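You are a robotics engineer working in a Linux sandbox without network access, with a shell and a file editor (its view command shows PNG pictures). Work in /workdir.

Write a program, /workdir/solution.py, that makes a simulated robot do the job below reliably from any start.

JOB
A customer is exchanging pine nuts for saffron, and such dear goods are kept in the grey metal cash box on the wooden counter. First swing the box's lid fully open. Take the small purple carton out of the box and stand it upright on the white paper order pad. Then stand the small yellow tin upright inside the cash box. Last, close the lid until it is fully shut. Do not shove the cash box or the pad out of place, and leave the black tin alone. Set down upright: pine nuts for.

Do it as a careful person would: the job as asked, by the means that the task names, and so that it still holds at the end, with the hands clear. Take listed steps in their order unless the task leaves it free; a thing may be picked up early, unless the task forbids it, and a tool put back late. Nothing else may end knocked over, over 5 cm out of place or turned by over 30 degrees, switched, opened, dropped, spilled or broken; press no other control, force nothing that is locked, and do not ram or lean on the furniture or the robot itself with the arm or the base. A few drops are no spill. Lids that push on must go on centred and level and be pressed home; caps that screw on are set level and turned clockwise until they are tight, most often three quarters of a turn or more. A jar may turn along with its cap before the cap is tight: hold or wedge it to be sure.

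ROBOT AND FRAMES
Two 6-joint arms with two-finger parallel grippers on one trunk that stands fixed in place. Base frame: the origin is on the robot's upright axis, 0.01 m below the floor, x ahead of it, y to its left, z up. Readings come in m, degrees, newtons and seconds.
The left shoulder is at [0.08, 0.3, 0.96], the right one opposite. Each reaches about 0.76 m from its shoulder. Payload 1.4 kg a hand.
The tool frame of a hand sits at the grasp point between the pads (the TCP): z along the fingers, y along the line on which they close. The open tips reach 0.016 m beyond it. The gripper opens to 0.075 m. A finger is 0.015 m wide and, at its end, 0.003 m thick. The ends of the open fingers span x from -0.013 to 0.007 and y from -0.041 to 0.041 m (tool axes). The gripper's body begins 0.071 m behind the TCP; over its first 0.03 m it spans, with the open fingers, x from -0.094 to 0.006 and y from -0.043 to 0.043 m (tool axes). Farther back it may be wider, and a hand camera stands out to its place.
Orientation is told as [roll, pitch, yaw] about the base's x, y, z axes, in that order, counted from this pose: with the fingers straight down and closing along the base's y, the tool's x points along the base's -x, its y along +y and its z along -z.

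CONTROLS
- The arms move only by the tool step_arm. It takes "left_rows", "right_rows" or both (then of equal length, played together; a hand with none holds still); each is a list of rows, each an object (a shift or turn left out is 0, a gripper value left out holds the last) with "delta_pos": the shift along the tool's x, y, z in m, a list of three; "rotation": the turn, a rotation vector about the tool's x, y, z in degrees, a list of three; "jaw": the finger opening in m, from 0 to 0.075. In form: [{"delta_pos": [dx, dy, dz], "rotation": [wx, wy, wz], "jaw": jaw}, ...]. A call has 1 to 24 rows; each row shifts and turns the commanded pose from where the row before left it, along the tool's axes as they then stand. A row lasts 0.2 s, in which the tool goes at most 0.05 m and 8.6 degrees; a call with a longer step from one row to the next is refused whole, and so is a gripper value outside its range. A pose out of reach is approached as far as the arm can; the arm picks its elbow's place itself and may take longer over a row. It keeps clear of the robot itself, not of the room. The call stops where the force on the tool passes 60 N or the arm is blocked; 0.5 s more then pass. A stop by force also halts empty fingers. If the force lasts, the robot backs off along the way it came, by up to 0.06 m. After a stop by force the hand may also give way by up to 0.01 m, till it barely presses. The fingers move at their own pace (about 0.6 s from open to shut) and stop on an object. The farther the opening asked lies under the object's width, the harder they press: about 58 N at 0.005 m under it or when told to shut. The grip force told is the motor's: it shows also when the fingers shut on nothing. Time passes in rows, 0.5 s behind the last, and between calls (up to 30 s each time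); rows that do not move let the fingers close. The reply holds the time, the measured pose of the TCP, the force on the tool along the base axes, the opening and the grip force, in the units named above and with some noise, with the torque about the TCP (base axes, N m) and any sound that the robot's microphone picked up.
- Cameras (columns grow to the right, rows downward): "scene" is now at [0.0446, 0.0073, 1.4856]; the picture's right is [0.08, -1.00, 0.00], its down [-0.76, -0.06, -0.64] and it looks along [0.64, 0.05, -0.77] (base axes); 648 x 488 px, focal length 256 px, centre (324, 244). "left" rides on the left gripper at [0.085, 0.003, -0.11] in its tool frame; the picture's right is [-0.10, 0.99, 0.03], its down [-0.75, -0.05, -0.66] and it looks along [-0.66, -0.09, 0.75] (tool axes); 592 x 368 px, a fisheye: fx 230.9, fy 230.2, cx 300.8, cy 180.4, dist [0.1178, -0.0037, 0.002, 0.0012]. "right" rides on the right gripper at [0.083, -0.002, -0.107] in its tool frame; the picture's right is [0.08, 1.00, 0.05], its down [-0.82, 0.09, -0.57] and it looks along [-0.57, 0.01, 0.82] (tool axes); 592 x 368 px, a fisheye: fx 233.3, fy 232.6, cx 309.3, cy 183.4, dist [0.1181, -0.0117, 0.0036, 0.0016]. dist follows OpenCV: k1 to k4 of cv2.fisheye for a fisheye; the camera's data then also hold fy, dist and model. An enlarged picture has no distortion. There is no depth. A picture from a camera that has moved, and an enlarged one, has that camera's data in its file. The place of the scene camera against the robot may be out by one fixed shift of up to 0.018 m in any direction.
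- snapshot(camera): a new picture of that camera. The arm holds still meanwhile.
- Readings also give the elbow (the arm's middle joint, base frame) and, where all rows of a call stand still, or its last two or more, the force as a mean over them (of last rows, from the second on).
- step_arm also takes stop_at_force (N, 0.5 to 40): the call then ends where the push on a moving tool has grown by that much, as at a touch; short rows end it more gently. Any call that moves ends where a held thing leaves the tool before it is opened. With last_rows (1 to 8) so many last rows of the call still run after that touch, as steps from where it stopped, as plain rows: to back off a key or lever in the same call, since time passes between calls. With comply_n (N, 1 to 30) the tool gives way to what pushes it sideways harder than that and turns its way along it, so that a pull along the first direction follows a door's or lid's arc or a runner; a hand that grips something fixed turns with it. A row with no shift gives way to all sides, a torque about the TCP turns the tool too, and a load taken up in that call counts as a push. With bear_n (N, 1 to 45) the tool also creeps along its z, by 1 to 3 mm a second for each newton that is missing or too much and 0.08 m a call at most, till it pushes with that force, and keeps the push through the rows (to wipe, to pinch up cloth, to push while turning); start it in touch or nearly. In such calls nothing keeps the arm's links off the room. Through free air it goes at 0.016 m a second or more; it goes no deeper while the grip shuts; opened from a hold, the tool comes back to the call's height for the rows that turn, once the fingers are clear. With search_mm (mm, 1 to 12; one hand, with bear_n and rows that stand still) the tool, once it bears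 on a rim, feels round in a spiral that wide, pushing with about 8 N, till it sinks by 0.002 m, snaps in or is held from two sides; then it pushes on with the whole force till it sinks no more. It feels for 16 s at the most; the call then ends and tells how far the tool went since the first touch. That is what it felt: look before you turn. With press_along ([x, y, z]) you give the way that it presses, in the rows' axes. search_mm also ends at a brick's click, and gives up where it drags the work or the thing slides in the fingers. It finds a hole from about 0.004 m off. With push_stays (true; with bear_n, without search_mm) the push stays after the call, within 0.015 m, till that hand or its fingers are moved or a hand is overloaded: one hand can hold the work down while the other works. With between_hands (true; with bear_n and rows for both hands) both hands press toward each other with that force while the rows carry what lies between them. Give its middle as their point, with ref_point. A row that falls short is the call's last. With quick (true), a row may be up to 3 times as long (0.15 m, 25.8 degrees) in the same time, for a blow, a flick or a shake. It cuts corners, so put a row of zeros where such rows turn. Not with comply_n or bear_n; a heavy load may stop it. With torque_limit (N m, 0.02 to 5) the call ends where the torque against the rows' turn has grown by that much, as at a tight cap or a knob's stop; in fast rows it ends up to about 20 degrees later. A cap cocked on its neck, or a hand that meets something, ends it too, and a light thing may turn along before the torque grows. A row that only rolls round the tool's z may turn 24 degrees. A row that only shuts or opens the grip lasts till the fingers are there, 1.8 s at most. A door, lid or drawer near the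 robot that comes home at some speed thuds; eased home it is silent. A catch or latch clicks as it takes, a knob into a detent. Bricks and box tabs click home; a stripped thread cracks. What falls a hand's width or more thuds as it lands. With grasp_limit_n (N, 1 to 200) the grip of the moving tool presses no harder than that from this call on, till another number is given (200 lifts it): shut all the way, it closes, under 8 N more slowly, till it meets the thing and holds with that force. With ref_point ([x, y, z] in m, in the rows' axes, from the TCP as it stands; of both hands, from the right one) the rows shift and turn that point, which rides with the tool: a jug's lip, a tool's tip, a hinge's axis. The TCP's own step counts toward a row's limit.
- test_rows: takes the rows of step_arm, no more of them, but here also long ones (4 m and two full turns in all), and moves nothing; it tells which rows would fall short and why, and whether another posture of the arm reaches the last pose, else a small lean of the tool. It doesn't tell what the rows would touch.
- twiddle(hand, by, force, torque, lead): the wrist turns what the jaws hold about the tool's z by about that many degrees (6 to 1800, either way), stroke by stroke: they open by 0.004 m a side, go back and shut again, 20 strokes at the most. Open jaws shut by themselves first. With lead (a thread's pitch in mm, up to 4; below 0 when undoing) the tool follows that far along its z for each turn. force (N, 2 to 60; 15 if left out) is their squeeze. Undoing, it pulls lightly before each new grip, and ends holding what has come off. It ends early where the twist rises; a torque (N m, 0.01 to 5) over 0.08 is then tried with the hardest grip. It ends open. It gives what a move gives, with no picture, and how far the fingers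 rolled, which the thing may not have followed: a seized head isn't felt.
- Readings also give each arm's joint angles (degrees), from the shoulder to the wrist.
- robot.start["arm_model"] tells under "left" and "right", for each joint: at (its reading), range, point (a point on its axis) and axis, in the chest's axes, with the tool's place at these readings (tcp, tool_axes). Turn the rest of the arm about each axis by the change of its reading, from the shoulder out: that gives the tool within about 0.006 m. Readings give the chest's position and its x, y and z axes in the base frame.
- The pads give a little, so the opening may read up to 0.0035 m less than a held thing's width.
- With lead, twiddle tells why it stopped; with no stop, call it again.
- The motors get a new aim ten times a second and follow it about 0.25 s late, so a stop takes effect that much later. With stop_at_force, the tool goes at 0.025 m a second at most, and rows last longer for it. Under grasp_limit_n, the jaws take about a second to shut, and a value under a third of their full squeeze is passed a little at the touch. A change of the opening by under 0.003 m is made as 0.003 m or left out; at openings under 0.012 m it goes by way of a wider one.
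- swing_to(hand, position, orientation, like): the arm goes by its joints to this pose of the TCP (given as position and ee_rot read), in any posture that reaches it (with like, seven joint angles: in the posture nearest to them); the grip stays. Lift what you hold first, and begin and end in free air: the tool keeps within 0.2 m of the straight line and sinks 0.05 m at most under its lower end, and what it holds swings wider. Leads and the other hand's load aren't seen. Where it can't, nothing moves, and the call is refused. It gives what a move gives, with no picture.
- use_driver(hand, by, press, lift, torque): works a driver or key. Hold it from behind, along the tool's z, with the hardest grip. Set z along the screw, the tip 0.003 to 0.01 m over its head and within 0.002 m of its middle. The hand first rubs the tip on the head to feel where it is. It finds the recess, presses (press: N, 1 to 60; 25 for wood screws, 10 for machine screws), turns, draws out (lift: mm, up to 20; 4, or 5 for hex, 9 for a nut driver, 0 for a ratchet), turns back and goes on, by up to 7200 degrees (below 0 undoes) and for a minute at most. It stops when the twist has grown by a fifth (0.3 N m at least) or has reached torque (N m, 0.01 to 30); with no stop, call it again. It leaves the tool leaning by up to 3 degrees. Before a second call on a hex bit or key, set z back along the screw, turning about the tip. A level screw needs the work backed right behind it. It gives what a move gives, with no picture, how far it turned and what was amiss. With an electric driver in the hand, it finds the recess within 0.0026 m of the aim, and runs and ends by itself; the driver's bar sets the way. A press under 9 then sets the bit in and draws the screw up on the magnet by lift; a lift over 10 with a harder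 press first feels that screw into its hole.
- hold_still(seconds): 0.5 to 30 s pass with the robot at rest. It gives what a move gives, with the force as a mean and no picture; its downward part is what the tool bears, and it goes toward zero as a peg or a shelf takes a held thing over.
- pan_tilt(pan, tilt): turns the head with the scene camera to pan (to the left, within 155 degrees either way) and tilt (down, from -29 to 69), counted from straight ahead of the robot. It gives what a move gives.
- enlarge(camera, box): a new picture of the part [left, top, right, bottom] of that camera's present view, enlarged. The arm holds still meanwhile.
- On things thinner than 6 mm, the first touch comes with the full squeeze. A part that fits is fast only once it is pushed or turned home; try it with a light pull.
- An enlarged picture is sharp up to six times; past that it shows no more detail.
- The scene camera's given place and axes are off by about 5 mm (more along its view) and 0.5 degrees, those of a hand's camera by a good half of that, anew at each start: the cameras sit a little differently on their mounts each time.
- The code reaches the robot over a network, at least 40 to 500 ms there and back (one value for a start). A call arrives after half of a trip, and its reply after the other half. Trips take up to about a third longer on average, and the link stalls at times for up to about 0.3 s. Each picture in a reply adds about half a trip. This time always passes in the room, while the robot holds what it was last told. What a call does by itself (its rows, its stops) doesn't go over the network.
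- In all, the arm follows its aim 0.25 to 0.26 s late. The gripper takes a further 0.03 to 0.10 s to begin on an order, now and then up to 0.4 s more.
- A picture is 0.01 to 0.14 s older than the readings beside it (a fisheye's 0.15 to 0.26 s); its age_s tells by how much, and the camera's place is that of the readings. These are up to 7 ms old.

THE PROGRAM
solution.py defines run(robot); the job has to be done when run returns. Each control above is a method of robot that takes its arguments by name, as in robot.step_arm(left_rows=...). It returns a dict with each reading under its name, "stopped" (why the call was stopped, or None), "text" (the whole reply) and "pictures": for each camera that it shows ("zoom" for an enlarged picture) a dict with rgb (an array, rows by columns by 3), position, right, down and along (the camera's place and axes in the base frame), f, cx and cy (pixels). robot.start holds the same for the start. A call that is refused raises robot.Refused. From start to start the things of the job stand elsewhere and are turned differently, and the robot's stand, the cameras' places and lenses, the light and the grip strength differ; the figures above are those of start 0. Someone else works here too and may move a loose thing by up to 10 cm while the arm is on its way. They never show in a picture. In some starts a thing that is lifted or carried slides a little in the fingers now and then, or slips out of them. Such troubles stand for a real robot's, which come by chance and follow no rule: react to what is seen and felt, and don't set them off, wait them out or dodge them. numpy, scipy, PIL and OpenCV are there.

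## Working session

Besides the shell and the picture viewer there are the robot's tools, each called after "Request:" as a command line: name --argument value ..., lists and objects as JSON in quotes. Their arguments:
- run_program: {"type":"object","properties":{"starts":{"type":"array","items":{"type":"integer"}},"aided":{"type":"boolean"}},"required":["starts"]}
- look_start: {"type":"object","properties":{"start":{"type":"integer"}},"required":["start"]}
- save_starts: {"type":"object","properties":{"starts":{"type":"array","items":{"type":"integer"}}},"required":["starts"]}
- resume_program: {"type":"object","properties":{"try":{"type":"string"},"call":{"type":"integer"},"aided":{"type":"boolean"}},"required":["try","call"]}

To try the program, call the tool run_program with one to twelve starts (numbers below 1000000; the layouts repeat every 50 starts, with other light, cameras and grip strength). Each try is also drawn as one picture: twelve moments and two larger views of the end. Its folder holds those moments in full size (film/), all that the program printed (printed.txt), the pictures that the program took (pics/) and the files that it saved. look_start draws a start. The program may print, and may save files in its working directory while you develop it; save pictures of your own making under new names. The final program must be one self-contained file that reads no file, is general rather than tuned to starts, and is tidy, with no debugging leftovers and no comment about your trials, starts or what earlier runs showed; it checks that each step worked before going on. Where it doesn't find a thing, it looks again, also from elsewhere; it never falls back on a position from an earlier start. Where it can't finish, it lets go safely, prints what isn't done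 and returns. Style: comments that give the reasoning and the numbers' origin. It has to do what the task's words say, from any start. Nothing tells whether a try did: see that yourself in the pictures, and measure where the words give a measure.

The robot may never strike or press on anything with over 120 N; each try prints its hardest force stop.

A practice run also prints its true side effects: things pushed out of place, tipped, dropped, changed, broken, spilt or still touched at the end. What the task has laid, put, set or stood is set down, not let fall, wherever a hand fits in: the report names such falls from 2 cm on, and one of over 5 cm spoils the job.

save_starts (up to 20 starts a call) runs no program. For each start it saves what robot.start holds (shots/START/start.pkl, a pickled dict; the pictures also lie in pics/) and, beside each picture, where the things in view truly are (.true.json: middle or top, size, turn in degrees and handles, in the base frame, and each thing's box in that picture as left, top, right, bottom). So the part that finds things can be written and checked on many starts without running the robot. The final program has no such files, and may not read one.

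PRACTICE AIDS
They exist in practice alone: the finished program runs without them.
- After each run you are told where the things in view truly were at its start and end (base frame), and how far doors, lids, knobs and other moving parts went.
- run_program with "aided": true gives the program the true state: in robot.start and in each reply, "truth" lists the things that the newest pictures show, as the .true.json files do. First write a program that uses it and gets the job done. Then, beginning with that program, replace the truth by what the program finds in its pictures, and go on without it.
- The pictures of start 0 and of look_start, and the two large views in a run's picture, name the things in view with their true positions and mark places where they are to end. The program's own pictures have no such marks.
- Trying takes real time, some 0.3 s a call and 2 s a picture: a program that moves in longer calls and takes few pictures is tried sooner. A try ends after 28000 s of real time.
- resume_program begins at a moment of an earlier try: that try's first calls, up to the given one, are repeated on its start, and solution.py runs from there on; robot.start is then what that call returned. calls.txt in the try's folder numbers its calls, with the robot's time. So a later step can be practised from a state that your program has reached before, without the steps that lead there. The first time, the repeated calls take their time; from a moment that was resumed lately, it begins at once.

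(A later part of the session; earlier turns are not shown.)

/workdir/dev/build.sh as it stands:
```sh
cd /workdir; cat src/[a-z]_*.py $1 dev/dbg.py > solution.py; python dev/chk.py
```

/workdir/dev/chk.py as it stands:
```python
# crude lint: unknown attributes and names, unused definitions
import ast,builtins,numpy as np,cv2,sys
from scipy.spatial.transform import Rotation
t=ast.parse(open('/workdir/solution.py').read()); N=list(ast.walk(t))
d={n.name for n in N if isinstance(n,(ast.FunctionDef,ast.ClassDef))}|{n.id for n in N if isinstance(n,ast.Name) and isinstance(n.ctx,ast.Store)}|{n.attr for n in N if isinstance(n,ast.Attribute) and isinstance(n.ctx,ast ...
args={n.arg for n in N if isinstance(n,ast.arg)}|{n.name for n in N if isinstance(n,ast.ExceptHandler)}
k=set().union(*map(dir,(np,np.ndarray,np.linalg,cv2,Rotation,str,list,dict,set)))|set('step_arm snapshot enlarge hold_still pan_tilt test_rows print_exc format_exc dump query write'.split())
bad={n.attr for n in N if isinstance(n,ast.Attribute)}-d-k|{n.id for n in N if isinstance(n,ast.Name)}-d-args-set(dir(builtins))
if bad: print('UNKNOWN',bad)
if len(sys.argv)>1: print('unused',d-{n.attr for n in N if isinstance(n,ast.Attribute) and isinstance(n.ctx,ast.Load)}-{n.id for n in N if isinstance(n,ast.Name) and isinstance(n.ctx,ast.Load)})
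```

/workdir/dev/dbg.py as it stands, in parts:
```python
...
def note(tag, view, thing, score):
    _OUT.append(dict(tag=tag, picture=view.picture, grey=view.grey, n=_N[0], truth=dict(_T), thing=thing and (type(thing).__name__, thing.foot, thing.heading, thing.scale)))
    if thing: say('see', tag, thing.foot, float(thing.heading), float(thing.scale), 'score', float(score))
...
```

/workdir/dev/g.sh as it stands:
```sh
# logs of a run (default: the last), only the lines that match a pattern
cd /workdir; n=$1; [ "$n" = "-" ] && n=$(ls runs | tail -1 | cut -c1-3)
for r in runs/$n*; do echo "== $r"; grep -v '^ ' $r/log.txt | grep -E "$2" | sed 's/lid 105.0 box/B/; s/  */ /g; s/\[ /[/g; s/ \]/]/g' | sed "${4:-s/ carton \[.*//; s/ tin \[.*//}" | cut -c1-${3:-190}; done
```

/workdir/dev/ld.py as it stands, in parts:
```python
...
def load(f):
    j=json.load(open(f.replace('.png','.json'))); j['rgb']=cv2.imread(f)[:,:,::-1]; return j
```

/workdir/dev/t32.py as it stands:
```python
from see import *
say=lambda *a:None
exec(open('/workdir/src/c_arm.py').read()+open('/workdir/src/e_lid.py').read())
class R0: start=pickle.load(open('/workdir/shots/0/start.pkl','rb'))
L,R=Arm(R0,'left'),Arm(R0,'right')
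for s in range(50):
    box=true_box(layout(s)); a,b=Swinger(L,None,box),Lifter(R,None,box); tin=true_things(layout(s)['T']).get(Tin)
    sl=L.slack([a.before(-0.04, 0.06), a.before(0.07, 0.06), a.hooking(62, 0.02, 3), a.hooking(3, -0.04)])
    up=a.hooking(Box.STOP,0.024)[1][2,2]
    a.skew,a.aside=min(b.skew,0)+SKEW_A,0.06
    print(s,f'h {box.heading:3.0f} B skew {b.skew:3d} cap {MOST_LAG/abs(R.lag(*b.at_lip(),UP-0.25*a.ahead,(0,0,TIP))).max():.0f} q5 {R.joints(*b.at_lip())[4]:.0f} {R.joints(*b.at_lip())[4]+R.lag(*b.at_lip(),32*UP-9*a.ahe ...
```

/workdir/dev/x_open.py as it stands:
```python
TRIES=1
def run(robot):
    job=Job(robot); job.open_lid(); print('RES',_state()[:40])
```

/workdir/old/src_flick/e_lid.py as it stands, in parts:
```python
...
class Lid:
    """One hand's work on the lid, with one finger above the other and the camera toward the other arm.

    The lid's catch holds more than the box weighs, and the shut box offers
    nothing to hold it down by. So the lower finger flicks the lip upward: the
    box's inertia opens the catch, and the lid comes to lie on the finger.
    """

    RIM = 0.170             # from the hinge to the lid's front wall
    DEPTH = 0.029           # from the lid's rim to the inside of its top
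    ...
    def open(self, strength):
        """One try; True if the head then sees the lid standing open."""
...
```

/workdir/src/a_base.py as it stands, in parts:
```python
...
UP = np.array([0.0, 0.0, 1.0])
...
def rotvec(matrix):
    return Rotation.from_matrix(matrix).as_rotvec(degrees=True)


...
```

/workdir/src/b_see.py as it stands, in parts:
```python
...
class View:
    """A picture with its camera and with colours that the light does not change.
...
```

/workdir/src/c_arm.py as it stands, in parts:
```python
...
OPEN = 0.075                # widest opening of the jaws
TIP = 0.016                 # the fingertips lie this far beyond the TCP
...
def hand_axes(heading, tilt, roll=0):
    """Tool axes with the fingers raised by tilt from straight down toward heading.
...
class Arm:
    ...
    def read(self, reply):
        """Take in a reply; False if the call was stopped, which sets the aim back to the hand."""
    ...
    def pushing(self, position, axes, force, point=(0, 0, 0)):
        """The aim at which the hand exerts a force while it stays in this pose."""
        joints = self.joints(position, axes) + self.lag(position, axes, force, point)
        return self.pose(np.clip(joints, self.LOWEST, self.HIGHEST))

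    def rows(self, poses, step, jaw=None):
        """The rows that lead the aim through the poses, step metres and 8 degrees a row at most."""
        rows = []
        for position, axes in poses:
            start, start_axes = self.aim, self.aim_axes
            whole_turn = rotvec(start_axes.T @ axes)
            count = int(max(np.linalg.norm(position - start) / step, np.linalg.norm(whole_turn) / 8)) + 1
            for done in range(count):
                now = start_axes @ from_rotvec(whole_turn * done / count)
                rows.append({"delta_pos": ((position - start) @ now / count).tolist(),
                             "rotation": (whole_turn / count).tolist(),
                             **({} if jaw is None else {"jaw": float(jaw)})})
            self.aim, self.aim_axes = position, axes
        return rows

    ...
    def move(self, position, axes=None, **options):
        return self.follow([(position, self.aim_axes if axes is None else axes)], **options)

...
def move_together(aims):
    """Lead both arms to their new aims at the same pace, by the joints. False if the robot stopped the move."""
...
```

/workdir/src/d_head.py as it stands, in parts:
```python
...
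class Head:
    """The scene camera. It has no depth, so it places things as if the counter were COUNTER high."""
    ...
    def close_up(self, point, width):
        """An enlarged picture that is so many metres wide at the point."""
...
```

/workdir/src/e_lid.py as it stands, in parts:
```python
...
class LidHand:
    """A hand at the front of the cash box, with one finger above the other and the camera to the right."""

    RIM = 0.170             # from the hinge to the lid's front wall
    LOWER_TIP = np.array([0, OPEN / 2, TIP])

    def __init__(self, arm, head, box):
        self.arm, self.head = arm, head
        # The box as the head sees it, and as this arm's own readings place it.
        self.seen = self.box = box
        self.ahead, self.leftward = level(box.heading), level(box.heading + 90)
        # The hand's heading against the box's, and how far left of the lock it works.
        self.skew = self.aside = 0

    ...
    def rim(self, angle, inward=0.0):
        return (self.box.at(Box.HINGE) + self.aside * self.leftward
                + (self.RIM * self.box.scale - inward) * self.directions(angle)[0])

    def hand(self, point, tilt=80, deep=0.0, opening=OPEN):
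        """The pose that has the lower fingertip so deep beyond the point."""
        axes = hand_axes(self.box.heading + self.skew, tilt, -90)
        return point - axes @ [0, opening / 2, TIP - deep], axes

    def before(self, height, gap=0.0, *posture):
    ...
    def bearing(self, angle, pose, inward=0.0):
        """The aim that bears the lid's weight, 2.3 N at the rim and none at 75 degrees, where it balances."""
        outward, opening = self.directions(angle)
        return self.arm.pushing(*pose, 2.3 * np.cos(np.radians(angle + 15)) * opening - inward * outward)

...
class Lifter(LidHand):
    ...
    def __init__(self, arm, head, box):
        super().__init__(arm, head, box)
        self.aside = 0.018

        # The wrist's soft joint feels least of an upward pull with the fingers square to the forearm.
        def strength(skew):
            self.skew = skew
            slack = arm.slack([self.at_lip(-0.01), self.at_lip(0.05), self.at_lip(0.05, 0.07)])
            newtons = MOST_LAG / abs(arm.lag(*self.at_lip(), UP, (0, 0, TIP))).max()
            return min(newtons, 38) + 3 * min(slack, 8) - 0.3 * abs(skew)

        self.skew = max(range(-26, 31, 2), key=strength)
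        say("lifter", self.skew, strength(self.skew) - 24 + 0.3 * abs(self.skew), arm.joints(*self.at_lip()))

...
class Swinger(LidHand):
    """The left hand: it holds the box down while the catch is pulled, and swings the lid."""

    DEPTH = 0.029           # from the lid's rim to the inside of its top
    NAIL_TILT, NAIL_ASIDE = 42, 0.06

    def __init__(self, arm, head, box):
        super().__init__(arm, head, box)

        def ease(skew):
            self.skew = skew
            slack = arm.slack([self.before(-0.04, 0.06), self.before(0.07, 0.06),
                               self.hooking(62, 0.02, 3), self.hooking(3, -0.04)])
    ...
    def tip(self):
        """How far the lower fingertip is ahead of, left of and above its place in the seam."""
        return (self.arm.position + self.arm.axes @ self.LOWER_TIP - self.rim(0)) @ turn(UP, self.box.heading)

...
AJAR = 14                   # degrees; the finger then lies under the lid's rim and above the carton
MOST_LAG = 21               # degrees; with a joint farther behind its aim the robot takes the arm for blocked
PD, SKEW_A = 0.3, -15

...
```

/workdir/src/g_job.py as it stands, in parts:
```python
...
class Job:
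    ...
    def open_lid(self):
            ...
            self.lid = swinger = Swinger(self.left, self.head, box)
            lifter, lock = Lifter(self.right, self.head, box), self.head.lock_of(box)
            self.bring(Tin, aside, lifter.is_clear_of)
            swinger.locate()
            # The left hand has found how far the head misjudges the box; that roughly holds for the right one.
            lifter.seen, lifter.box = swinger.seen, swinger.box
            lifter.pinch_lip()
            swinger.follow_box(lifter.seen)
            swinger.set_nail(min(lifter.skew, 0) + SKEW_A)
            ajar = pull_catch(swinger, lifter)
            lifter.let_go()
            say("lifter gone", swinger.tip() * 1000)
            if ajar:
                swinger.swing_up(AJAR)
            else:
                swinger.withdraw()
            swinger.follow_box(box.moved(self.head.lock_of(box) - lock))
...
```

```bash
cd /workdir && sh dev/g.sh - 'lifter|lip|nail|seat|pull|relax|propp|half|inside|let go|pushed|!!|Fail|Error|touched' 150
```

```text
== runs/075_start59
#13 lifter 0 38 [58.4 45.9 93.4 -35.5 -68.6 -77.1] || lid -0.0 box 0,0 y0 t0
#49 touched 0.8 [4.5 -1.5 -0.2] || lid -0.0 box 1,-1 y0 t0
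#78 touched 2.6 [2.7 4.1 0.9] || lid -0.0 box 6,0 y-1 t0
#79 lip 0.0085 [2.5 6. 3.3] || lid 0.0 box 9,0 y-1 t0
#82 nail [8.4 -0.3 14.4] [-23.1 19.5 85. 33. -1.4 -88.] || lid 0.0 box 9,0 y-1 t0
#83 seat 3 [14. 5.4 12.9] || lid 0.0 box 9,0 y-1 t0
#84 seat 6 [10.8 13.9 -7.] || lid 0.0 box 9,0 y-1 t0
#85 seat 9 [10.9 13.8 -8.9] || lid -0.0 box 9,0 y-1 t0
#86 seat 12 [10.7 14.1 -9.8] || lid -0.0 box 8,0 y-1 t0
#87 pull 8 [10.7 14.2 -9.9] [-3.1 2.6 2.3] 0.0085 || lid -0.0 box 8,0 y-1 t0
#88 pull 11 [10.7 14.1 -9.9] [-3.1 2.6 2.4] 0.0085 || lid -0.0 box 8,0 y-2 t0
#89 pull 14 [10.7 14.1 -9.9] [-3.1 2.6 2.4] 0.0085 || lid -0.0 box 8,0 y-2 t0
#90 !! stopped in row 2 (left hand): the arm was blocked (hand on the other arm); the commanded pose is now the measured one [] || lid -0.0 box 8,0 y-
#97 lifter gone [8.3 1.7 9.1] || lid -0.0 box 13,0 y-3 t0
#100 pushed [15. 6.7 0.] || lid -0.0 box 13,0 y-3 t0
<run_path>.Failure: the lid does not come up
== runs/075_start62
#13 lifter -6 38 [56.2 46.6 93.6 -35.9 -69.3 -76.6] || lid -0.0 box 0,0 y0 t0
#44 touched 3 [-5.6 0.1 3.6] || lid -0.0 box 3,-1 y0 t0
#73 touched 1.2 [4.7 1.6 -0.2] || lid -0.0 box 5,0 y0 t0
#74 lip 0.0075 [1.2 3. -1.5] || lid 0.0 box 7,0 y-1 t0
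#80 nail [1.3 -3.2 6.2] [-24.3 21.3 89.4 28. -3.3 -86.5] || lid 0.0 box 7,0 y-1 t0
#81 seat 3 [1.3 -1.7 5.] || lid 0.0 box 7,0 y-1 t0
#82 seat 6 [1. -1.7 4.2] || lid -0.0 box 7,0 y-1 t0
#83 seat 9 [0.9 -1.6 3.1] || lid -0.0 box 7,0 y-1 t0
#84 seat 12 [0.4 -1.1 2.4] || lid -0.0 box 7,0 y-1 t0
#85 pull 8 [0.5 -1. 2.5] [-2.6 1.7 1.2] 0.0075 || lid -0.0 box 7,0 y-1 t0
#86 pull 11 [0.5 -1. 2.5] [-2.5 1.7 1.2] 0.0075 || lid -0.0 box 7,0 y-1 t0
#87 pull 14 [0.5 -1. 2.5] [-2.5 1.7 1.2] 0.0075 || lid -0.0 box 7,0 y-1 t0
#88 !! stopped in row 1 (left hand): the arm was blocked (hand on the other arm); the commanded pose is now the measured one [] || lid -0.0 box 7,0 y-
#95 lifter gone [0.9 -1.7 5.4] || lid -0.0 box 20,3 y-6 t0
#99 pushed [21.7 11.7 0.] || lid -0.0 box 20,3 y-6 t0
<run_path>.Failure: the lid does not come up
== runs/075_start64
#13 lifter -18 38 [56.4 37.1 110. -42.8 -69.5 -76.5] || lid -0.0 box 0,0 y0 t0
#46 touched 0.8 [-1.7 -1.1 2.9] || lid -0.0 box 0,-1 y0 t0
#79 touched 1.4 [12.3 2.3 -0.6] || lid -0.0 box 2,0 y0 t0
#80 lip 0.0084 [0.9 1.7 -3.9] || lid 0.0 box 4,0 y0 t0
#87 nail [4.4 -1. 6.2] [-30.2 17.8 92. 27.5 -0.1 -91.3] || lid -0.0 box 5,0 y0 t0
#88 seat 3 [4.8 -1.2 6.] || lid -0.0 box 5,0 y0 t0
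#89 seat 6 [4.8 -0.3 5.] || lid -0.0 box 5,0 y0 t0
#90 seat 9 [4.9 1. 4.] || lid -0.0 box 5,0 y0 t0
#91 seat 12 [4.5 5. 2.1] || lid -0.0 box 5,0 y0 t0
#92 pull 8 [4.4 5.7 1.8] [-2.3 1. 1.1] 0.0084 || lid -0.0 box 5,0 y0 t0
#93 pull 11 [4.4 5.6 1.8] [-2.4 0.6 1.2] 0.0084 || lid -0.0 box 5,0 y0 t0
#94 pull 14 [4.4 5.6 1.8] [-2.4 0.7 1.6] 0.0084 || lid -0.0 box 5,0 y0 t0
#95 pull 17 [4.2 5.9 1.4] [-2.3 0.5 2.2] 0.0084 || lid 0.0 box 5,0 y0 t0
#96 pull 20 [4.1 6.3 0.5] [-2.4 0.2 2.5] 0.0084 || lid 0.0 box 5,0 y0 t0
#97 pull 23 [4.1 6.5 0.] [-2.5 0.1 2.2] 0.0084 || lid 0.0 box 5,0 y0 t0
#98 pull 26 [3.6 7.3 -3.1] [-2.7 -0.5 2.6] 0.0084 || lid 0.0 box 5,0 y0 t0
#99 pull 29 [3.8 7.1 -4.1] [-2.8 -0.7 2.1] 0.0084 || lid 0.0 box 5,0 y-1 t0
#100 !! stopped in row 2 (left hand): the arm was blocked (hand on the other arm); the commanded pose is now the measured one [] || lid -0.0 box 5,0 y
#106 lifter gone [2.6 2.2 5.] || lid -0.0 box 13,3 y-3 t0
#110 pushed [13.3 8.3 0.] || lid -0.0 box 13,3 y-3 t0
<run_path>.Failure: the lid does not come up
== runs/075_start65
#13 lifter 0 38 [72.7 52.3 81.2 -26.1 -73. -73.4] || lid -0.0 box 0,0 y0 t0
#53 touched 1.4 [12.8 -0.3 -3.5] || lid -0.0 box 2,0 y1 t0
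#91 touched 1.2 [13.1 2.4 -2.7] || lid -0.0 box 4,1 y0 t0
#92 lip 0.0077 [5.2 4.6 -0.2] || lid 0.0 box 11,2 y0 t0
#99 nail [0.3 -2.5 14.1] [-10. -9.9 119.9 27.4 -5.7 -85.5] || lid -0.0 box 20,-1 y0 t0
#100 seat 3 [0.4 -0.7 14.8] || lid -0.0 box 20,-1 y0 t0
#101 seat 6 [0. -0.1 14.] || lid -0.0 box 20,-1 y0 t0
#102 seat 9 [-0.2 0.1 13.6] || lid -0.0 box 20,-1 y0 t0
#103 seat 12 [-0.4 0.3 12.9] || lid -0.0 box 20,-1 y0 t0
#104 pull 8 [-0.5 0. 13.] [3.1 -1.7 1.8] 0.0077 || lid -0.0 box 20,-1 y0 t0
#105 pull 11 [-0.5 0.2 13.] [3.2 -1.7 2.6] 0.0077 || lid 0.0 box 20,-1 y0 t0
#106 pull 14 [-0.5 0.2 13.] [3.2 -1.7 2.5] 0.0077 || lid 0.0 box 20,-1 y0 t0
#107 !! stopped in row 2 (left hand): the arm was blocked (hand on the other arm); the commanded pose is now the measured one [] || lid -0.0 box 20,-1
#114 lifter gone [0.4 0.4 12.9] || lid -0.0 box 20,-1 y0 t0
#117 pushed [-36.7 18.3 0.] || lid -0.0 box 20,-1 y0 t0
```

```bash
cd /workdir && ls runs/075_start64/film runs/075_start64 | head -40; sed -n '85,102p' runs/075_start64/calls.txt | cut -c1-120
```

```text
runs/075_start64:
calls.txt
film
film.png
log.txt
out.pkl
pics
printed.txt
solution.py

runs/075_start64/film:
00_0s.png
01_9s.png
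02_15s.png
03_24s.png
04_34s.png
05_45s.png
06_66s.png
07_79s.png
08_90s.png
09_101s.png
10_117s.png
11_118s.png
85 83.8 s step_arm
86 84.6 s step_arm
87 86.2 s step_arm
88 87.5 s step_arm
89 88.5 s step_arm
90 89.3 s step_arm
91 90.1 s step_arm
92 91.1 s step_arm
93 92.1 s step_arm
94 93.0 s step_arm
95 94.0 s step_arm
96 95.0 s step_arm
97 95.9 s step_arm
98 97.0 s step_arm
99 97.8 s step_arm
100 98.6 s step_arm
101 99.6 s step_arm
102 100.4 s step_arm
```

View /workdir/runs/075_start64/film.png

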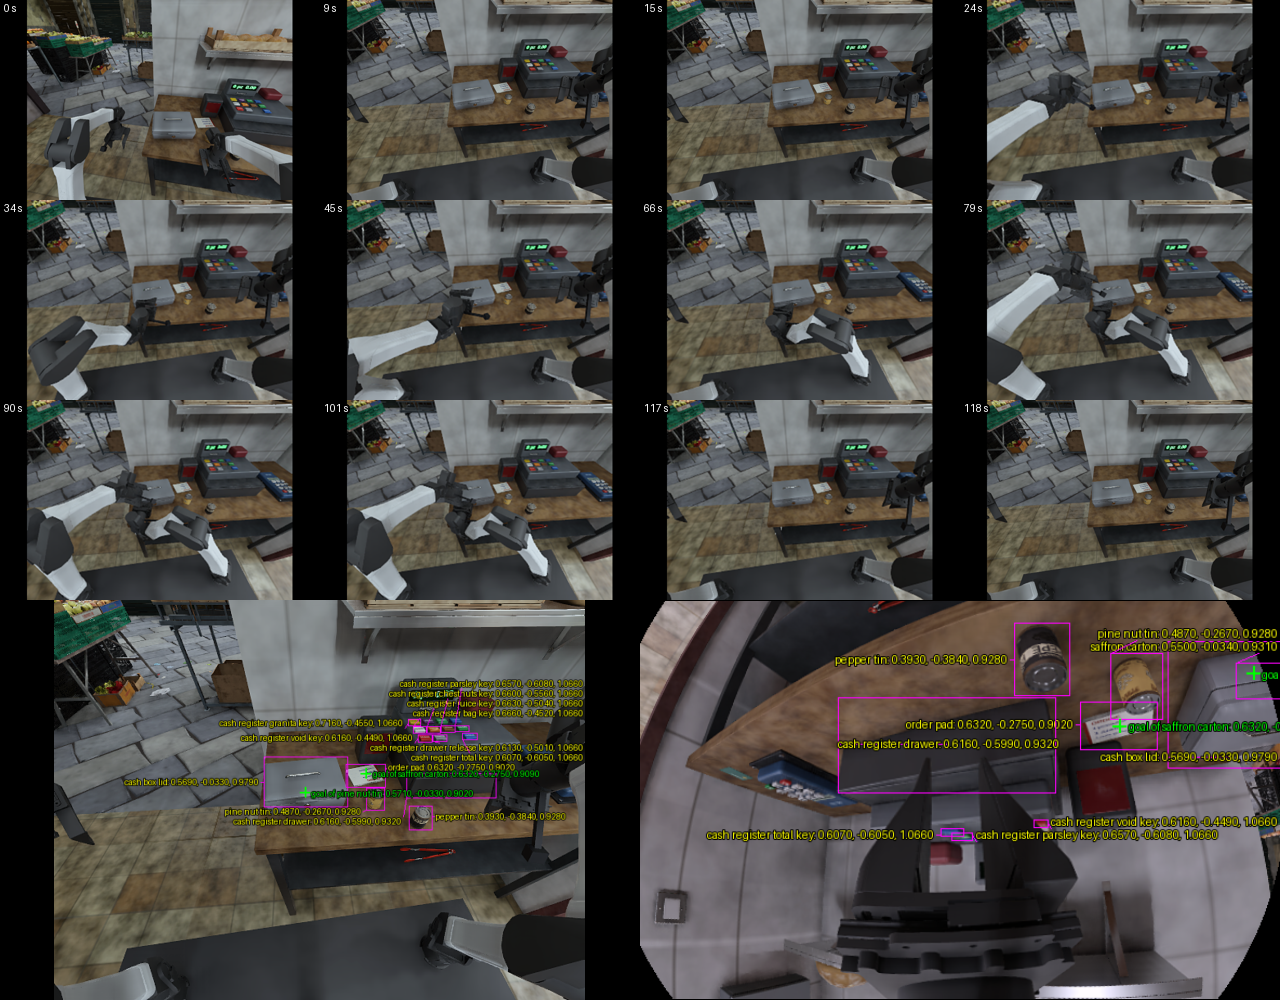

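```bash
cd /workdir && cat > dev/x_pics.py <<'E'
def run(robot):
    for c in ('left','right'): note(c,View(robot.snapshot(camera=c)['pictures'][c]),None,0)
    h=Head(robot); h.view=View(robot.snapshot(camera='scene')['pictures']['scene'])
    note('z',h.close_up(np.array(robot.start['right_position'])+[-0.03,0.03,0.04],0.4),None,0)
E
sh dev/build.sh dev/x_pics.py
```

```text
(no output)
```

Request:
resume_program --try "075_start62" --call 85 --aided true

```text
start 62: the program ran to its end; ended at 81 s after 4 calls; force stops 0; side effects: cash box lid is still touched; picture: runs/076_start62/film.png
truly, at the start (base frame, m): cash box lid middle [0.562, -0.016, 0.975], turned to -0.0 degrees (shut 0.0, open 105.0); saffron carton middle [0.545, -0.014, 0.936], turned 82.0 degrees; order pad middle [0.547, -0.308, 0.906], turned 96.0 degrees; pine nut tin middle [0.412, -0.235, 0.931], turned 105.0 degrees; pepper tin middle [0.395, -0.377, 0.931], turned 99.0 degrees; cash register drawer release key middle [0.6, -0.515, 1.07], slid to -0.0 (shut 0.0, open 0.004); cash register void key middle [0.605, -0.463, 1.07], slid to -0.0 (shut 0.0, open 0.004); cash register total key middle [0.589, -0.618, 1.07], slid to -0.0 (shut 0.0, open 0.004); cash register drawer middle [0.598, -0.613, 0.936], slid to 0.0 (shut 0.0, open 0.24); cash register juice key middle [0.65, -0.52, 1.07], slid to -0.0 (shut 0.0, open 0.004); cash register bag key middle [0.655, -0.468, 1.07], slid to -0.0 (shut 0.0, open 0.004); cash register chestnuts key middle [0.644, -0.572, 1.07], slid to -0.0 (shut 0.0, open 0.004); cash box middle [0.564, -0.017, 0.927], turned -98.0 degrees; cash register parsley key middle [0.639, -0.624, 1.07], slid to -0.0 (shut 0.0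, open 0.004)
truly, at the end (base frame, m): cash box lid middle [0.569, -0.017, 0.975], turned to -0.0 degrees (shut 0.0, open 105.0); saffron carton middle [0.609, 0.043, 0.936], turned 78.0 degrees; order pad middle [0.547, -0.308, 0.906], turned 96.0 degrees; pine nut tin middle [0.412, -0.235, 0.931], turned 105.0 degrees; cash box middle [0.571, -0.017, 0.927], turned -99.0 degrees; pepper tin middle [0.395, -0.377, 0.931], turned 99.0 degrees
truly, parts that move: cash box lid turns from 0 (shut) to 105 (open) degrees: -0 at the start, -0 to -0 on the way, -0 at the end; cash register drawer release key slides from 0 (shut) to 4 (open) mm: -0 at the start, -0 to -0 on the way, -0 at the end; cash register void key slides from 0 (shut) to 4 (open) mm: -0 at the start, -0 to -0 on the way, -0 at the end; cash register total key slides from 0 (shut) to 4 (open) mm: -0 at the start, -0 to -0 on the way, -0 at the end; cash register drawer slides from 0 (shut) to 240 (open) mm: 0 at the start, 0 to 0 on the way, 0 at the end; cash register juice key slides from 0 (shut) to 4 (open) mm: -0 at the start, -0 to -0 on the way, -0 at the end; cash register bag key slides from 0 (shut) to 4 (open) mm: -0 at the start, -0 to -0 on the way, -0 at the end; cash register chestnuts key slides from 0 (shut) to 4 (open) mm: -0 at the start, -0 to -0 on the way, -0 at the end
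```

```bash
cd /workdir && d=$(ls -d runs/* | tail -1); echo $d; python - "$d" <<'E'
import pickle,sys,cv2,numpy as np
o=pickle.load(open(sys.argv[1]+'/out.pkl','rb')); ims=[]
for e in o:
    im=(255*(e['picture']['rgb'][:,:,::-1]/255.)**0.55).astype(np.uint8)
    if e['tag']!='z': im=np.rot90(im,-1).copy()
    ims.append(cv2.resize(im,None,fx=760/im.shape[0],fy=760/im.shape[0],interpolation=cv2.INTER_CUBIC))
cv2.imwrite('pics/m.png',np.hstack(ims))
E
```

```text
runs/076_start62
```

View /workdir/pics/m.png

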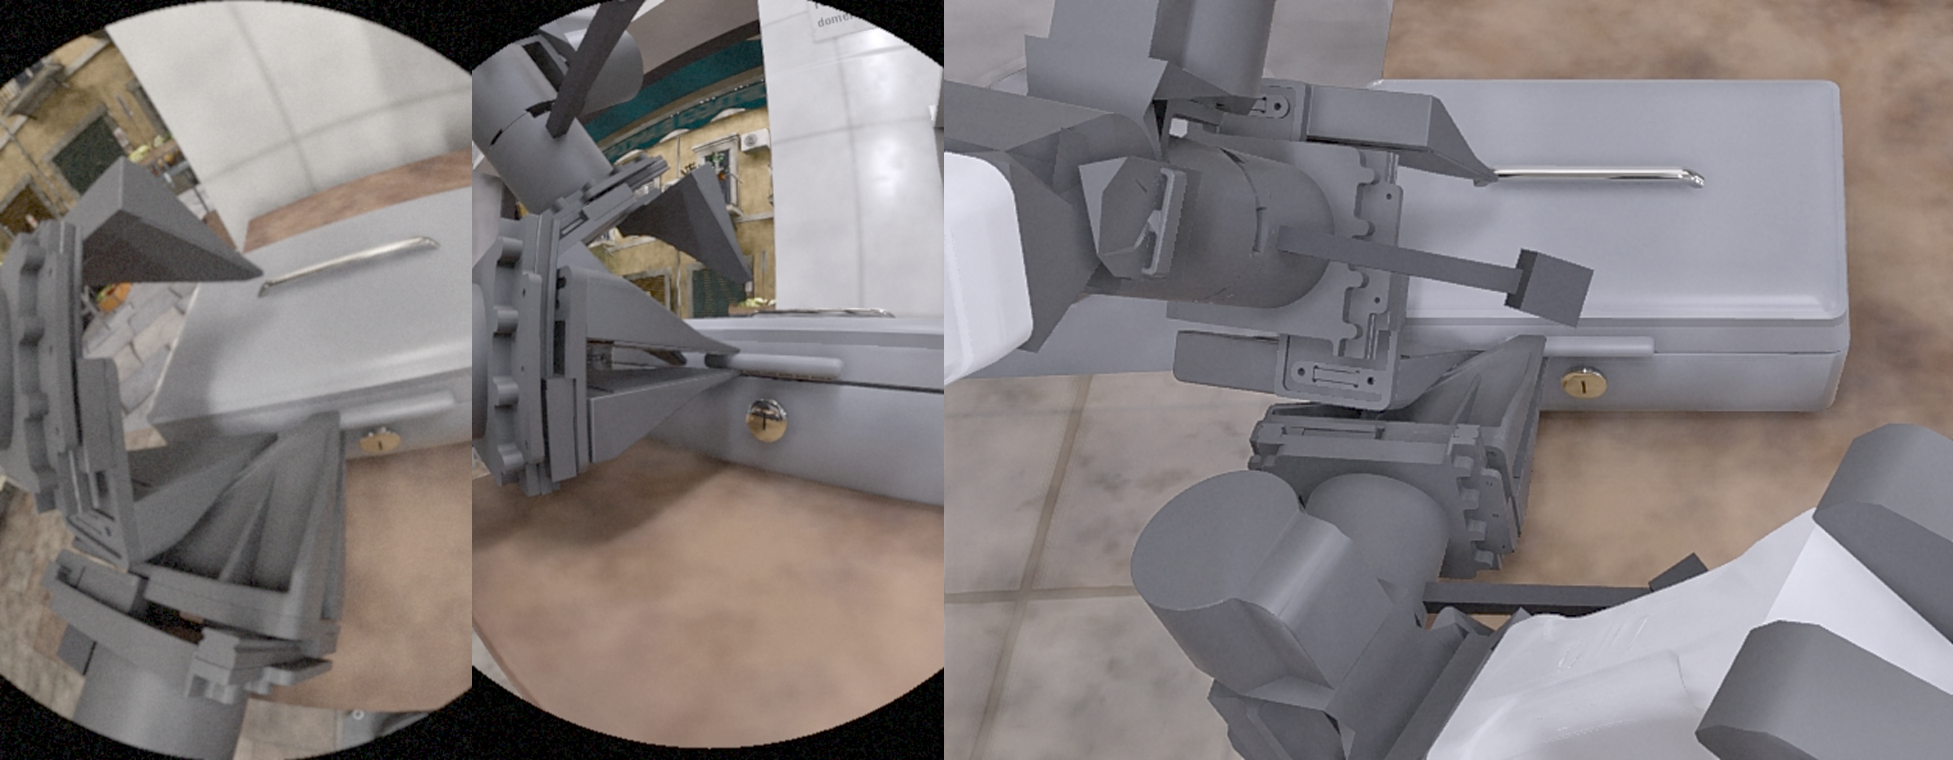

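```bash
cd /workdir && python - <<'E'
p='src/e_lid.py'; s=open(p).read()
s=s.replace('''    LOWER_TIP = np.array([0, OPEN / 2, TIP])
''','')
s=s.replace("with one finger above the other and the camera to the right.","with one finger above the other and the camera toward the other arm.")
s=s.replace('''        axes = hand_axes(self.box.heading + self.skew, tilt, -90)
        return point - axes @ [0, opening / 2, TIP - deep], axes
''','''        axes = hand_axes(self.box.heading + self.skew, tilt, -90 * self.arm.outward)
        return point - axes @ self.lower_tip(opening) + deep * axes[:, 2], axes

    def lower_tip(self, opening):
        return np.array([0, self.arm.outward * opening / 2, TIP])
''')
s=s.replace("return min(newtons, 38) + 3 * min(slack, 8) - 0.3 * abs(skew)","return newtons + 3 * min(slack, 8) - 0.012 * skew ** 2")
s=s.replace("strength(self.skew) - 24 + 0.3 * abs(self.skew)","strength(self.skew) - 24 + 0.012 * self.skew ** 2")
s=s.replace("NAIL_TILT, NAIL_ASIDE = 42, 0.06","NAIL_TILT, NAIL_ASIDE = 40, 0.053")
s=s.replace("self.LOWER_TIP","self.lower_tip(OPEN)")
a=s.index("PD, SKEW_A")
s=s[:a]+'''PD, SKEW_A = 0.3, -3


def pull_catch(swinger, lifter):
    """Pull the lip up harder and harder while the nail holds the box down. True once the lid lies on that finger."""
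    left, right, ahead = swinger.arm, lifter.arm, swinger.ahead
    nail, lip = (left.position, left.axes), (right.position, right.axes)

    def strain(lift, down):
        push = (2.5 + PD * down) * ahead
        return {left: left.pushing(left.position, nail[1], push - down * UP, swinger.lower_tip(OPEN)),
                right: right.pushing(*lip, lift * UP - 0.7 * push, (0, 0, TIP))}

    for down in (3, 6, 9, 12):
        move_together(strain(3, down))
        say("seat", down, swinger.tip() * 1000)
    for lift in range(12, 41, 4):
        down = min(max(lift - 4, 12), 24)
        if swinger.tip()[2] < -0.014 or not move_together(strain(7, down)):
            break
        count = int(np.linalg.norm(strain(lift, down)[right][0] - right.aim) / 0.14) + 1
        levels = np.linspace((7, down), (lift, max(down, lift - 4)), count + 1)
        done = pulse([strain(*level) for level in (*levels[1:], *levels[-2::-1])])
        say("pull", lift, count, swinger.tip() * 1000, (right.position - lip[0]) * 1000, right.width)
        if not done:
            break
        if right.position[2] > lip[0][2] + 0.01:
            ajar = lifter.bearing(AJAR, (lip[0] + lifter.rim(AJAR) - lifter.rim(0), lip[1]))
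            move_together({left: swinger.hand(swinger.rim(AJAR) - 0.008 * UP, swinger.NAIL_TILT, 0.02), right: ajar})
            say("relaxed", swinger.tip() * 1000, (right.position - lip[0]) * 1000, right.width)
            left.move(*swinger.bearing(AJAR, swinger.hand(swinger.rim(AJAR), swinger.NAIL_TILT + 10, 0.024), 1), step=0.005)
            say("propped", swinger.tip() * 1000, (right.position - lip[0]) * 1000, right.width)
            return True
    move_together({left: nail, right: lip})
    return False


def pulse(aims):
    rows = {f"{arm.side}_rows": arm.rows([aim[arm] for aim in aims], 0.15, None, 25.7) for arm in aims[0]}
    reply = next(iter(aims[0])).robot.step_arm(**rows, quick=True)
    return all([arm.read(reply) for arm in aims[0]])


'''
s=s.replace("count = int(np.linalg.norm(strain(lift, down)[right][0] - right.aim) / 0.14) + 1","top = strain(lift, down)[right]\n        count = int(max(np.linalg.norm(top[0] - right.aim) / 0.14, np.linalg.norm(rotvec(top[1] @ right.aim_axes.T)) / 24)) + 1")
open(p,'w').write(s)
p='src/c_arm.py'; s=open(p).read()
s=s.replace("def rows(self, poses, step, jaw=None):","def rows(self, poses, step, jaw=None, degrees=8):").replace("np.linalg.norm(whole_turn) / 8)","np.linalg.norm(whole_turn) / degrees)")
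open(p,'w').write(s)
p='src/g_job.py'; s=open(p).read()
s=s.replace("min(lifter.skew, 0) + SKEW_A","lifter.skew + SKEW_A")
open(p,'w').write(s)
E
sed -i 's/a.skew,a.aside=min(b.skew,0)+SKEW_A,0.06/a.skew,a.aside=b.skew+SKEW_A,0.053/' dev/t32.py
sh dev/build.sh dev/x_open.py; cd dev; python t32.py | cut -d' ' -f1-20,28- | awk 'NR%3==0'
```

```text
2 h -13 B skew   2 cap 22 q5 -71 -75 sl 9 clear True | swing 0
5 h  14 B skew -14 cap 21 q5 -69 -76 sl 8 clear True | swing -22 sl
8 h   9 B skew -12 cap 19 q5 -59 -63 sl 17 clear True | swing -22
11 h  -6 B skew  -6 cap 22 q5 -71 -78 sl 8 clear True | swing 0
14 h   5 B skew -10 cap 17 q5 -52 -55 sl 20 clear True | swing -22
17 h   0 B skew -14 cap 21 q5 -69 -76 sl 10 clear True | swing 0
20 h   2 B skew -18 cap 22 q5 -70 -77 sl 9 clear True | swing -8
23 h  -4 B skew -12 cap 21 q5 -67 -73 sl 10 clear True | swing -8 sl
26 h  -2 B skew  -8 cap 22 q5 -70 -77 sl 9 clear True | swing 0
29 h   8 B skew  -6 cap 16 q5 -44 -45 sl 22 clear False | swing 16
32 h -18 B skew   2 cap 21 q5 -70 -74 sl 8 clear True | swing 0
35 h  -2 B skew  -6 cap 21 q5 -69 -74 sl 9 clear True | swing -8
38 h  15 B skew  -6 cap 15 q5 -39 -39 sl 15 clear False | swing -22
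41 h -14 B skew   6 cap 21 q5 -67 -70 sl 9 clear True | swing 0
44 h  -6 B skew  -6 cap 21 q5 -68 -73 sl 12 clear True | swing 0
47 h -23 B skew  10 cap 22 q5 -71 -75 sl 8 clear False | swing 0 sl
```

Request:
run_program --starts '[59,64,65]' --aided true

```text
start 59: the program ran to its end; ended at 128 s after 117 calls; force stops 0; side effects: none; picture: runs/077_start59/film.png
truly, at the start (base frame, m): cash box lid middle [0.569, -0.012, 0.987], turned to -0.0 degrees (shut 0.0, open 105.0); saffron carton middle [0.55, -0.008, 0.94], turned 78.0 degrees; order pad middle [0.604, -0.312, 0.91], turned -43.0 degrees; pine nut tin middle [0.379, -0.145, 0.936], turned -16.0 degrees; pepper tin middle [0.388, -0.39, 0.936], turned 93.0 degrees; cash box middle [0.571, -0.012, 0.934], turned -102.0 degrees; cash register void key middle [0.611, -0.491, 1.074], slid to -0.0 (shut 0.0, open 0.004)
truly, at the end (base frame, m): cash box lid middle [0.574, -0.012, 0.987], turned to -0.0 degrees (shut 0.0, open 105.0); saffron carton middle [0.556, -0.008, 0.94], turned 77.0 degrees; order pad middle [0.604, -0.312, 0.91], turned -43.0 degrees; pine nut tin middle [0.379, -0.145, 0.936], turned -16.0 degrees; pepper tin middle [0.388, -0.39, 0.936], turned 93.0 degrees; cash register void key middle [0.611, -0.491, 1.074], slid to -0.0 (shut 0.0, open 0.004); cash register drawer release key middle [0.605, -0.543, 1.074], slid to -0.0 (shut 0.0, open 0.004); cash register total key middle [0.594, -0.646, 1.074], slid to -0.0 (shut 0.0, open 0.004); cash register bag key middle [0.661, -0.497, 1.074], slid to -0.0 (shut 0.0, open 0.004); cash register juice key middle [0.655, -0.548, 1.074], slid to -0.0 (shut 0.0, open 0.004); cash register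 drawer middle [0.603, -0.641, 0.94], slid to 0.0 (shut 0.0, open 0.24); cash register chestnuts key middle [0.65, -0.6, 1.074], slid to -0.0 (shut 0.0, open 0.004); cash register parsley key middle [0.644, -0.652, 1.074], slid to -0.0 (shut 0.0, open 0.004)
truly, parts that move: cash box lid turns from 0 (shut) to 105 (open) degrees: -0 at the start, -0 to 0.1 on the way, -0 at the end; cash register void key slides from 0 (shut) to 4 (open) mm: -0 at the start, -0 to -0 on the way, -0 at the end; cash register drawer release key slides from 0 (shut) to 4 (open) mm: -0 at the start, -0 to -0 on the way, -0 at the end; cash register total key slides from 0 (shut) to 4 (open) mm: -0 at the start, -0 to -0 on the way, -0 at the end; cash register bag key slides from 0 (shut) to 4 (open) mm: -0 at the start, -0 to -0 on the way, -0 at the end; cash register juice key slides from 0 (shut) to 4 (open) mm: -0 at the start, -0 to -0 on the way, -0 at the end; cash register chestnuts key slides from 0 (shut) to 4 (open) mm: -0 at the start, -0 to -0 on the way, -0 at the end; cash register drawer slides from 0 (shut) to 240 (open) mm: 0 at the start, 0 to 0 on the way, 0 at the end
Failure('the lid does not come up')

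start 64: the program ran to its end; ended at 94 s after 99 calls; force stops 0; side effects: cash box lid is still touched; picture: runs/077_start64/film.png
truly, at the start (base frame, m): cash box lid middle [0.555, -0.036, 0.979], turned to -0.0 degrees (shut 0.0, open 105.0); saffron carton middle [0.536, -0.038, 0.931], turned 95.0 degrees; order pad middle [0.632, -0.275, 0.902], turned 98.0 degrees; pine nut tin middle [0.487, -0.267, 0.928], turned -156.0 degrees; pepper tin middle [0.393, -0.384, 0.928], turned 119.0 degrees; cash box middle [0.558, -0.036, 0.926], turned -85.0 degrees; cash register void key middle [0.616, -0.449, 1.066], slid to -0.0 (shut 0.0, open 0.004); cash register drawer release key middle [0.613, -0.501, 1.066], slid to -0.0 (shut 0.0, open 0.004)
truly, at the end (base frame, m): cash box lid middle [0.559, -0.036, 0.979], turned to 0.0 degrees (shut 0.0, open 105.0); saffron carton middle [0.54, -0.037, 0.931], turned 94.0 degrees; order pad middle [0.632, -0.275, 0.902], turned 98.0 degrees; pine nut tin middle [0.487, -0.267, 0.928], turned -156.0 degrees; cash box middle [0.561, -0.036, 0.926], turned -86.0 degrees; pepper tin middle [0.393, -0.384, 0.928], turned 119.0 degrees
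truly, parts that move: cash box lid turns from 0 (shut) to 105 (open) degrees: -0 at the start, -0 to -0 on the way, 0 at the end; cash register void key slides from 0 (shut) to 4 (open) mm: -0 at the start, -0 to -0 on the way, -0 at the end; cash register drawer release key slides from 0 (shut) to 4 (open) mm: -0 at the start, -0 to -0 on the way, -0 at the end; cash register bag key slides from 0 (shut) to 4 (open) mm: -0 at the start, -0 to -0 on the way, -0 at the end; cash register total key slides from 0 (shut) to 4 (open) mm: -0 at the start, -0 to -0 on the way, -0 at the end; cash register juice key slides from 0 (shut) to 4 (open) mm: -0 at the start, -0 to -0 on the way, -0 at the end; cash register chestnuts key slides from 0 (shut) to 4 (open) mm: -0 at the start, -0 to -0 on the way, -0 at the end; cash register drawer slides from 0 (shut) to 240 (open) mm: 0 at the start, 0 to 0 on the way, 0 at the end
Refused('give rows for one hand, or as many for the one as for the other')

start 65: the program ran to its end; ended at 125 s after 106 calls; force stops 0; side effects: none; picture: runs/077_start65/film.png
truly, at the start (base frame, m): cash box lid middle [0.49, 0.125, 0.976], turned to -0.0 degrees (shut 0.0, open 105.0); saffron carton middle [0.472, 0.125, 0.934], turned 89.0 degrees; order pad middle [0.599, -0.167, 0.904], turned -144.0 degrees; pine nut tin middle [0.432, -0.126, 0.931], turned -48.0 degrees; pepper tin middle [0.408, -0.267, 0.931], turned 105.0 degrees; cash box middle [0.492, 0.125, 0.927], turned -91.0 degrees; cash register drawer middle [0.648, -0.487, 0.934], slid to 0.0 (shut 0.0, open 0.24); cash register void key middle [0.627, -0.338, 1.069], slid to -0.0 (shut 0.0, open 0.004); cash register drawer release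 key middle [0.631, -0.39, 1.069], slid to -0.0 (shut 0.0, open 0.004); cash register total key middle [0.64, -0.494, 1.069], slid to -0.0 (shut 0.0, open 0.004); cash register bag key middle [0.676, -0.334, 1.069], slid to -0.0 (shut 0.0, open 0.004); cash register juice key middle [0.681, -0.386, 1.069], slid to -0.0 (shut 0.0, open 0.004); cash register chestnuts key middle [0.685, -0.437, 1.069], slid to -0.0 (shut 0.0, open 0.004)
truly, at the end (base frame, m): cash box lid middle [0.51, 0.133, 0.976], turned to -0.0 degrees (shut 0.0, open 105.0); saffron carton middle [0.519, 0.059, 0.934], turned 84.0 degrees; order pad middle [0.599, -0.167, 0.904], turned -144.0 degrees; pine nut tin middle [0.432, -0.126, 0.931], turned -48.0 degrees; pepper tin middle [0.408, -0.267, 0.931], turned 105.0 degrees; cash register drawer release key middle [0.631, -0.39, 1.069], slid to -0.0 (shut 0.0, open 0.004); cash register void key middle [0.627, -0.338, 1.069], slid to -0.0 (shut 0.0, open 0.004); cash register total key middle [0.64, -0.494, 1.069], slid to -0.0 (shut 0.0, open 0.004); cash register juice key middle [0.681, -0.386, 1.069], slid to -0.0 (shut 0.0, open 0.004); cash register chestnuts key middle [0.685, -0.437, 1.069], slid to -0.0 (shut 0.0, open 0.004); cash register bag key middle [0.676, -0.334, 1.069], slid to -0.0 (shut 0.0, open 0.004); cash register drawer middle [0.648, -0.487, 0.934], slid to 0.0 (shut 0.0, open 0.24); cash register parsley key middle [0.69, -0.489, 1.069], slid to -0.0 (shut 0.0, open 0.004); cash box middle [0.512, 0.133, 0.927], turned -97.0 degrees
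truly, parts that move: cash box lid turns from 0 (shut) to 105 (open) degrees: -0 at the start, -0 to 0.1 on the way, -0 at the end; cash register drawer slides from 0 (shut) to 240 (open) mm: 0 at the start, 0 to 0 on the way, 0 at the end; cash register void key slides from 0 (shut) to 4 (open) mm: -0 at the start, -0 to -0 on the way, -0 at the end; cash register drawer release key slides from 0 (shut) to 4 (open) mm: -0 at the start, -0 to -0 on the way, -0 at the end; cash register total key slides from 0 (shut) to 4 (open) mm: -0 at the start, -0 to -0 on the way, -0 at the end; cash register bag key slides from 0 (shut) to 4 (open) mm: -0 at the start, -0 to -0 on the way, -0 at the end; cash register juice key slides from 0 (shut) to 4 (open) mm: -0 at the start, -0 to -0 on the way, -0 at the end; cash register chestnuts key slides from 0 (shut) to 4 (open) mm: -0 at the start, -0 to -0 on the way, -0 at the end
Failure('the lid does not come up')
```

```bash
cd /workdir && sh dev/g.sh - 'lifter|lip|nail|seat|pull|relax|propp|half|inside|let go|pushed|!!|Fail|Error|Refused|touched' 170
```

```text
== runs/077_start59
#13 lifter -4 20.9 [55.1 34.2 115.2 -45.1 -69.3 103.4] || lid -0.0 box 0,0 y0 t0
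#49 touched 1.2 [4.5 -1.7 0.5] || lid -0.0 box 1,-1 y0 t0
#80 touched 1.6 [1.4 1.1 -4.1] || lid -0.0 box 5,0 y-1 t0
#81 lip 0.0085 [1.8 2.8 2.6] || lid -0.0 box 7,0 y-1 t0
#86 nail [9.6 -0. 23.4] [-25.7 20.4 80.8 38.5 5.6 -96.4] || lid -0.0 box 7,0 y-1 t0
#87 seat 3 [15.4 4.8 21.6] || lid 0.0 box 7,0 y-1 t0
#88 seat 6 [10.9 14.1 -3.3] || lid 0.0 box 7,0 y-1 t0
#89 seat 9 [10.5 16.8 -9.3] || lid 0.0 box 7,0 y-1 t0
#90 seat 12 [10.1 17.2 -10.3] || lid 0.0 box 7,0 y-1 t0
#92 pull 12 1 [9.9 17.1 -10.3] [-2.4 3.1 3.2] 0.0085 || lid 0.0 box 7,0 y-1 t0
#94 pull 16 1 [9.9 17.1 -10.3] [-1.9 2.9 6.1] 0.0085 || lid 0.1 box 7,0 y-1 t0
#96 pull 20 2 [9.9 17.1 -10.3] [-2. 3. 6.] 0.0085 || lid 0.1 box 7,0 y-1 t0
#98 pull 24 2 [9.9 17.3 -10.5] [-2.1 3.1 6.] 0.0085 || lid 0.1 box 7,0 y-1 t0
#100 pull 28 2 [9.9 17.3 -10.5] [-2.2 3.3 5.9] 0.0085 || lid 0.1 box 7,0 y-1 t0
#102 pull 32 2 [9.9 17.3 -10.5] [-2.2 3.3 5.9] 0.0085 || lid 0.1 box 7,0 y-1 t0
#104 pull 36 3 [9.9 17.2 -10.5] [-2.2 3.3 5.9] 0.0085 || lid 0.1 box 7,0 y-1 t0
#106 pull 40 3 [9.8 17.3 -10.5] [-2.2 3.3 5.9] 0.0085 || lid 0.1 box 7,0 y-1 t0
#112 lifter gone [18.1 -4. 79.9] || lid -0.0 box 6,0 y-1 t0
#115 pushed [5. 1.7 0.] || lid -0.0 box 6,0 y-1 t0
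<run_path>.Failure: the lid does not come up
== runs/077_start64
#13 lifter -10 17.04 [48.5 23.5 137.7 -62.7 -53.9 96.9] || lid -0.0 box 0,0 y0 t0
#46 touched 1 [-2. -0.7 3.1] || lid -0.0 box 0,-1 y0 t0
#75 touched 1 [11.4 1.7 2.8] || lid -0.0 box 2,0 y0 t0
#76 lip 0.0084 [0.338 1.424 -0.752] || lid 0.0 box 3,0 y-1 t0
#81 nail [8.9 -1.4 26.1] [-36. 20.1 82.6 40. 17.3 -111.5] || lid 0.0 box 3,0 y-1 t0
#82 seat 3 [10.2 -0. 25.5] || lid 0.0 box 3,0 y-1 t0
#83 seat 6 [10.2 0.6 24.8] || lid 0.0 box 3,0 y-1 t0
#84 seat 9 [9.9 0.7 23.6] || lid -0.0 box 3,0 y-1 t0
#85 seat 12 [9.8 1.2 22.6] || lid -0.0 box 3,0 y-1 t0
#87 pull 12 1 [9.9 1.2 22.6] [-1.6 1.5 2.1] 0.0084 || lid -0.0 box 3,0 y-1 t0
#89 pull 16 1 [9.8 1.2 22.7] [-1.7 1.6 2.3] 0.0084 || lid -0.0 box 3,0 y-1 t0
#91 pull 20 2 [9.4 1.4 21.2] [-1.2 0.7 5.4] 0.0084 || lid 0.0 box 3,0 y-1 t0
#93 pull 24 2 [9.4 1.4 21.2] [-1.3 0.8 5.3] 0.0084 || lid 0.0 box 3,0 y-1 t0
#95 pull 28 2 [9.4 1.3 21.2] [-1.3 0.8 5.3] 0.0084 || lid 0.0 box 3,0 y-1 t0
#97 pull 32 2 [9.4 1.3 21.2] [-1.3 0.8 5.3] 0.0084 || lid 0.0 box 3,0 y-1 t0
Refused: give rows for one hand, or as many for the one as for the other
== runs/077_start65
#13 lifter 2 20.25 [69. 37.2 111.7 -45.8 -67.4 102.1] || lid -0.0 box 0,0 y0 t0
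#53 touched 2.8 [13.7 -0.6 -3.6] || lid -0.0 box 3,-1 y1 t0
#87 touched 1 [10.8 3.2 -1.3] || lid -0.0 box 5,1 y0 t0
#88 lip 0.0081 [1.2 4.1 0.9] || lid 0.0 box 7,1 y0 t1
#91 nail [5.2 0.7 11.6] [-16.2 -7.8 115.9 33.5 9.2 -101.3] || lid 0.0 box 7,1 y0 t1
#92 seat 3 [11.4 4.1 12.7] || lid 0.1 box 7,1 y0 t1
#93 seat 6 [8.2 10.9 -1.4] || lid 0.1 box 7,1 y0 t1
#94 seat 9 [5.3 19.6 -18.5] || lid 0.0 box 7,1 y0 t1
#95 seat 12 [6.8 21. -23.2] || lid 0.0 box 7,1 y0 t1
#101 lifter gone [4.1 2.3 7.2] || lid -0.0 box 20,8 y-6 t0
#104 pushed [20. 18.3 0.] || lid -0.0 box 20,8 y-6 t0
<run_path>.Failure: the lid does not come up
```

```bash
cd /workdir && cat > dev/x_pics.py <<'E'
def run(robot):
    for c in ('left','right'):
        note(c,View(robot.snapshot(camera=c)['pictures'][c]),None,0)
    note('left',View(robot.enlarge(camera='left',box=[300,110,440,240])['pictures']['zoom']),None,0)
    note('right',View(robot.enlarge(camera='right',box=[240,60,420,220])['pictures']['zoom']),None,0)
E
cat > dev/pp.py <<'E'
import pickle,sys,cv2,glob,numpy as np
rows=[]
for d in sorted(glob.glob('/workdir/runs/*'))[-int(sys.argv[1]):]:
    ims=[]
    for e in pickle.load(open(d+'/out.pkl','rb')):
        if e['tag'] not in ('left','right','z'): continue
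        im=(255*(e['picture']['rgb'][:,:,::-1]/255.)**0.55).astype(np.uint8)
        if e['tag']!='z': im=np.rot90(im,-1 if e['tag']=='left' else 1).copy()
        ims.append(cv2.resize(im,(380,500),interpolation=cv2.INTER_CUBIC))
    rows.append(np.hstack(ims))
w=max(r.shape[1] for r in rows); cv2.imwrite('/workdir/pics/m.png',np.vstack([np.pad(r,((0,0),(0,w-r.shape[1]),(0,0))) for r in rows]))
E
sh dev/build.sh dev/x_pics.py
```

```text
(no output)
```

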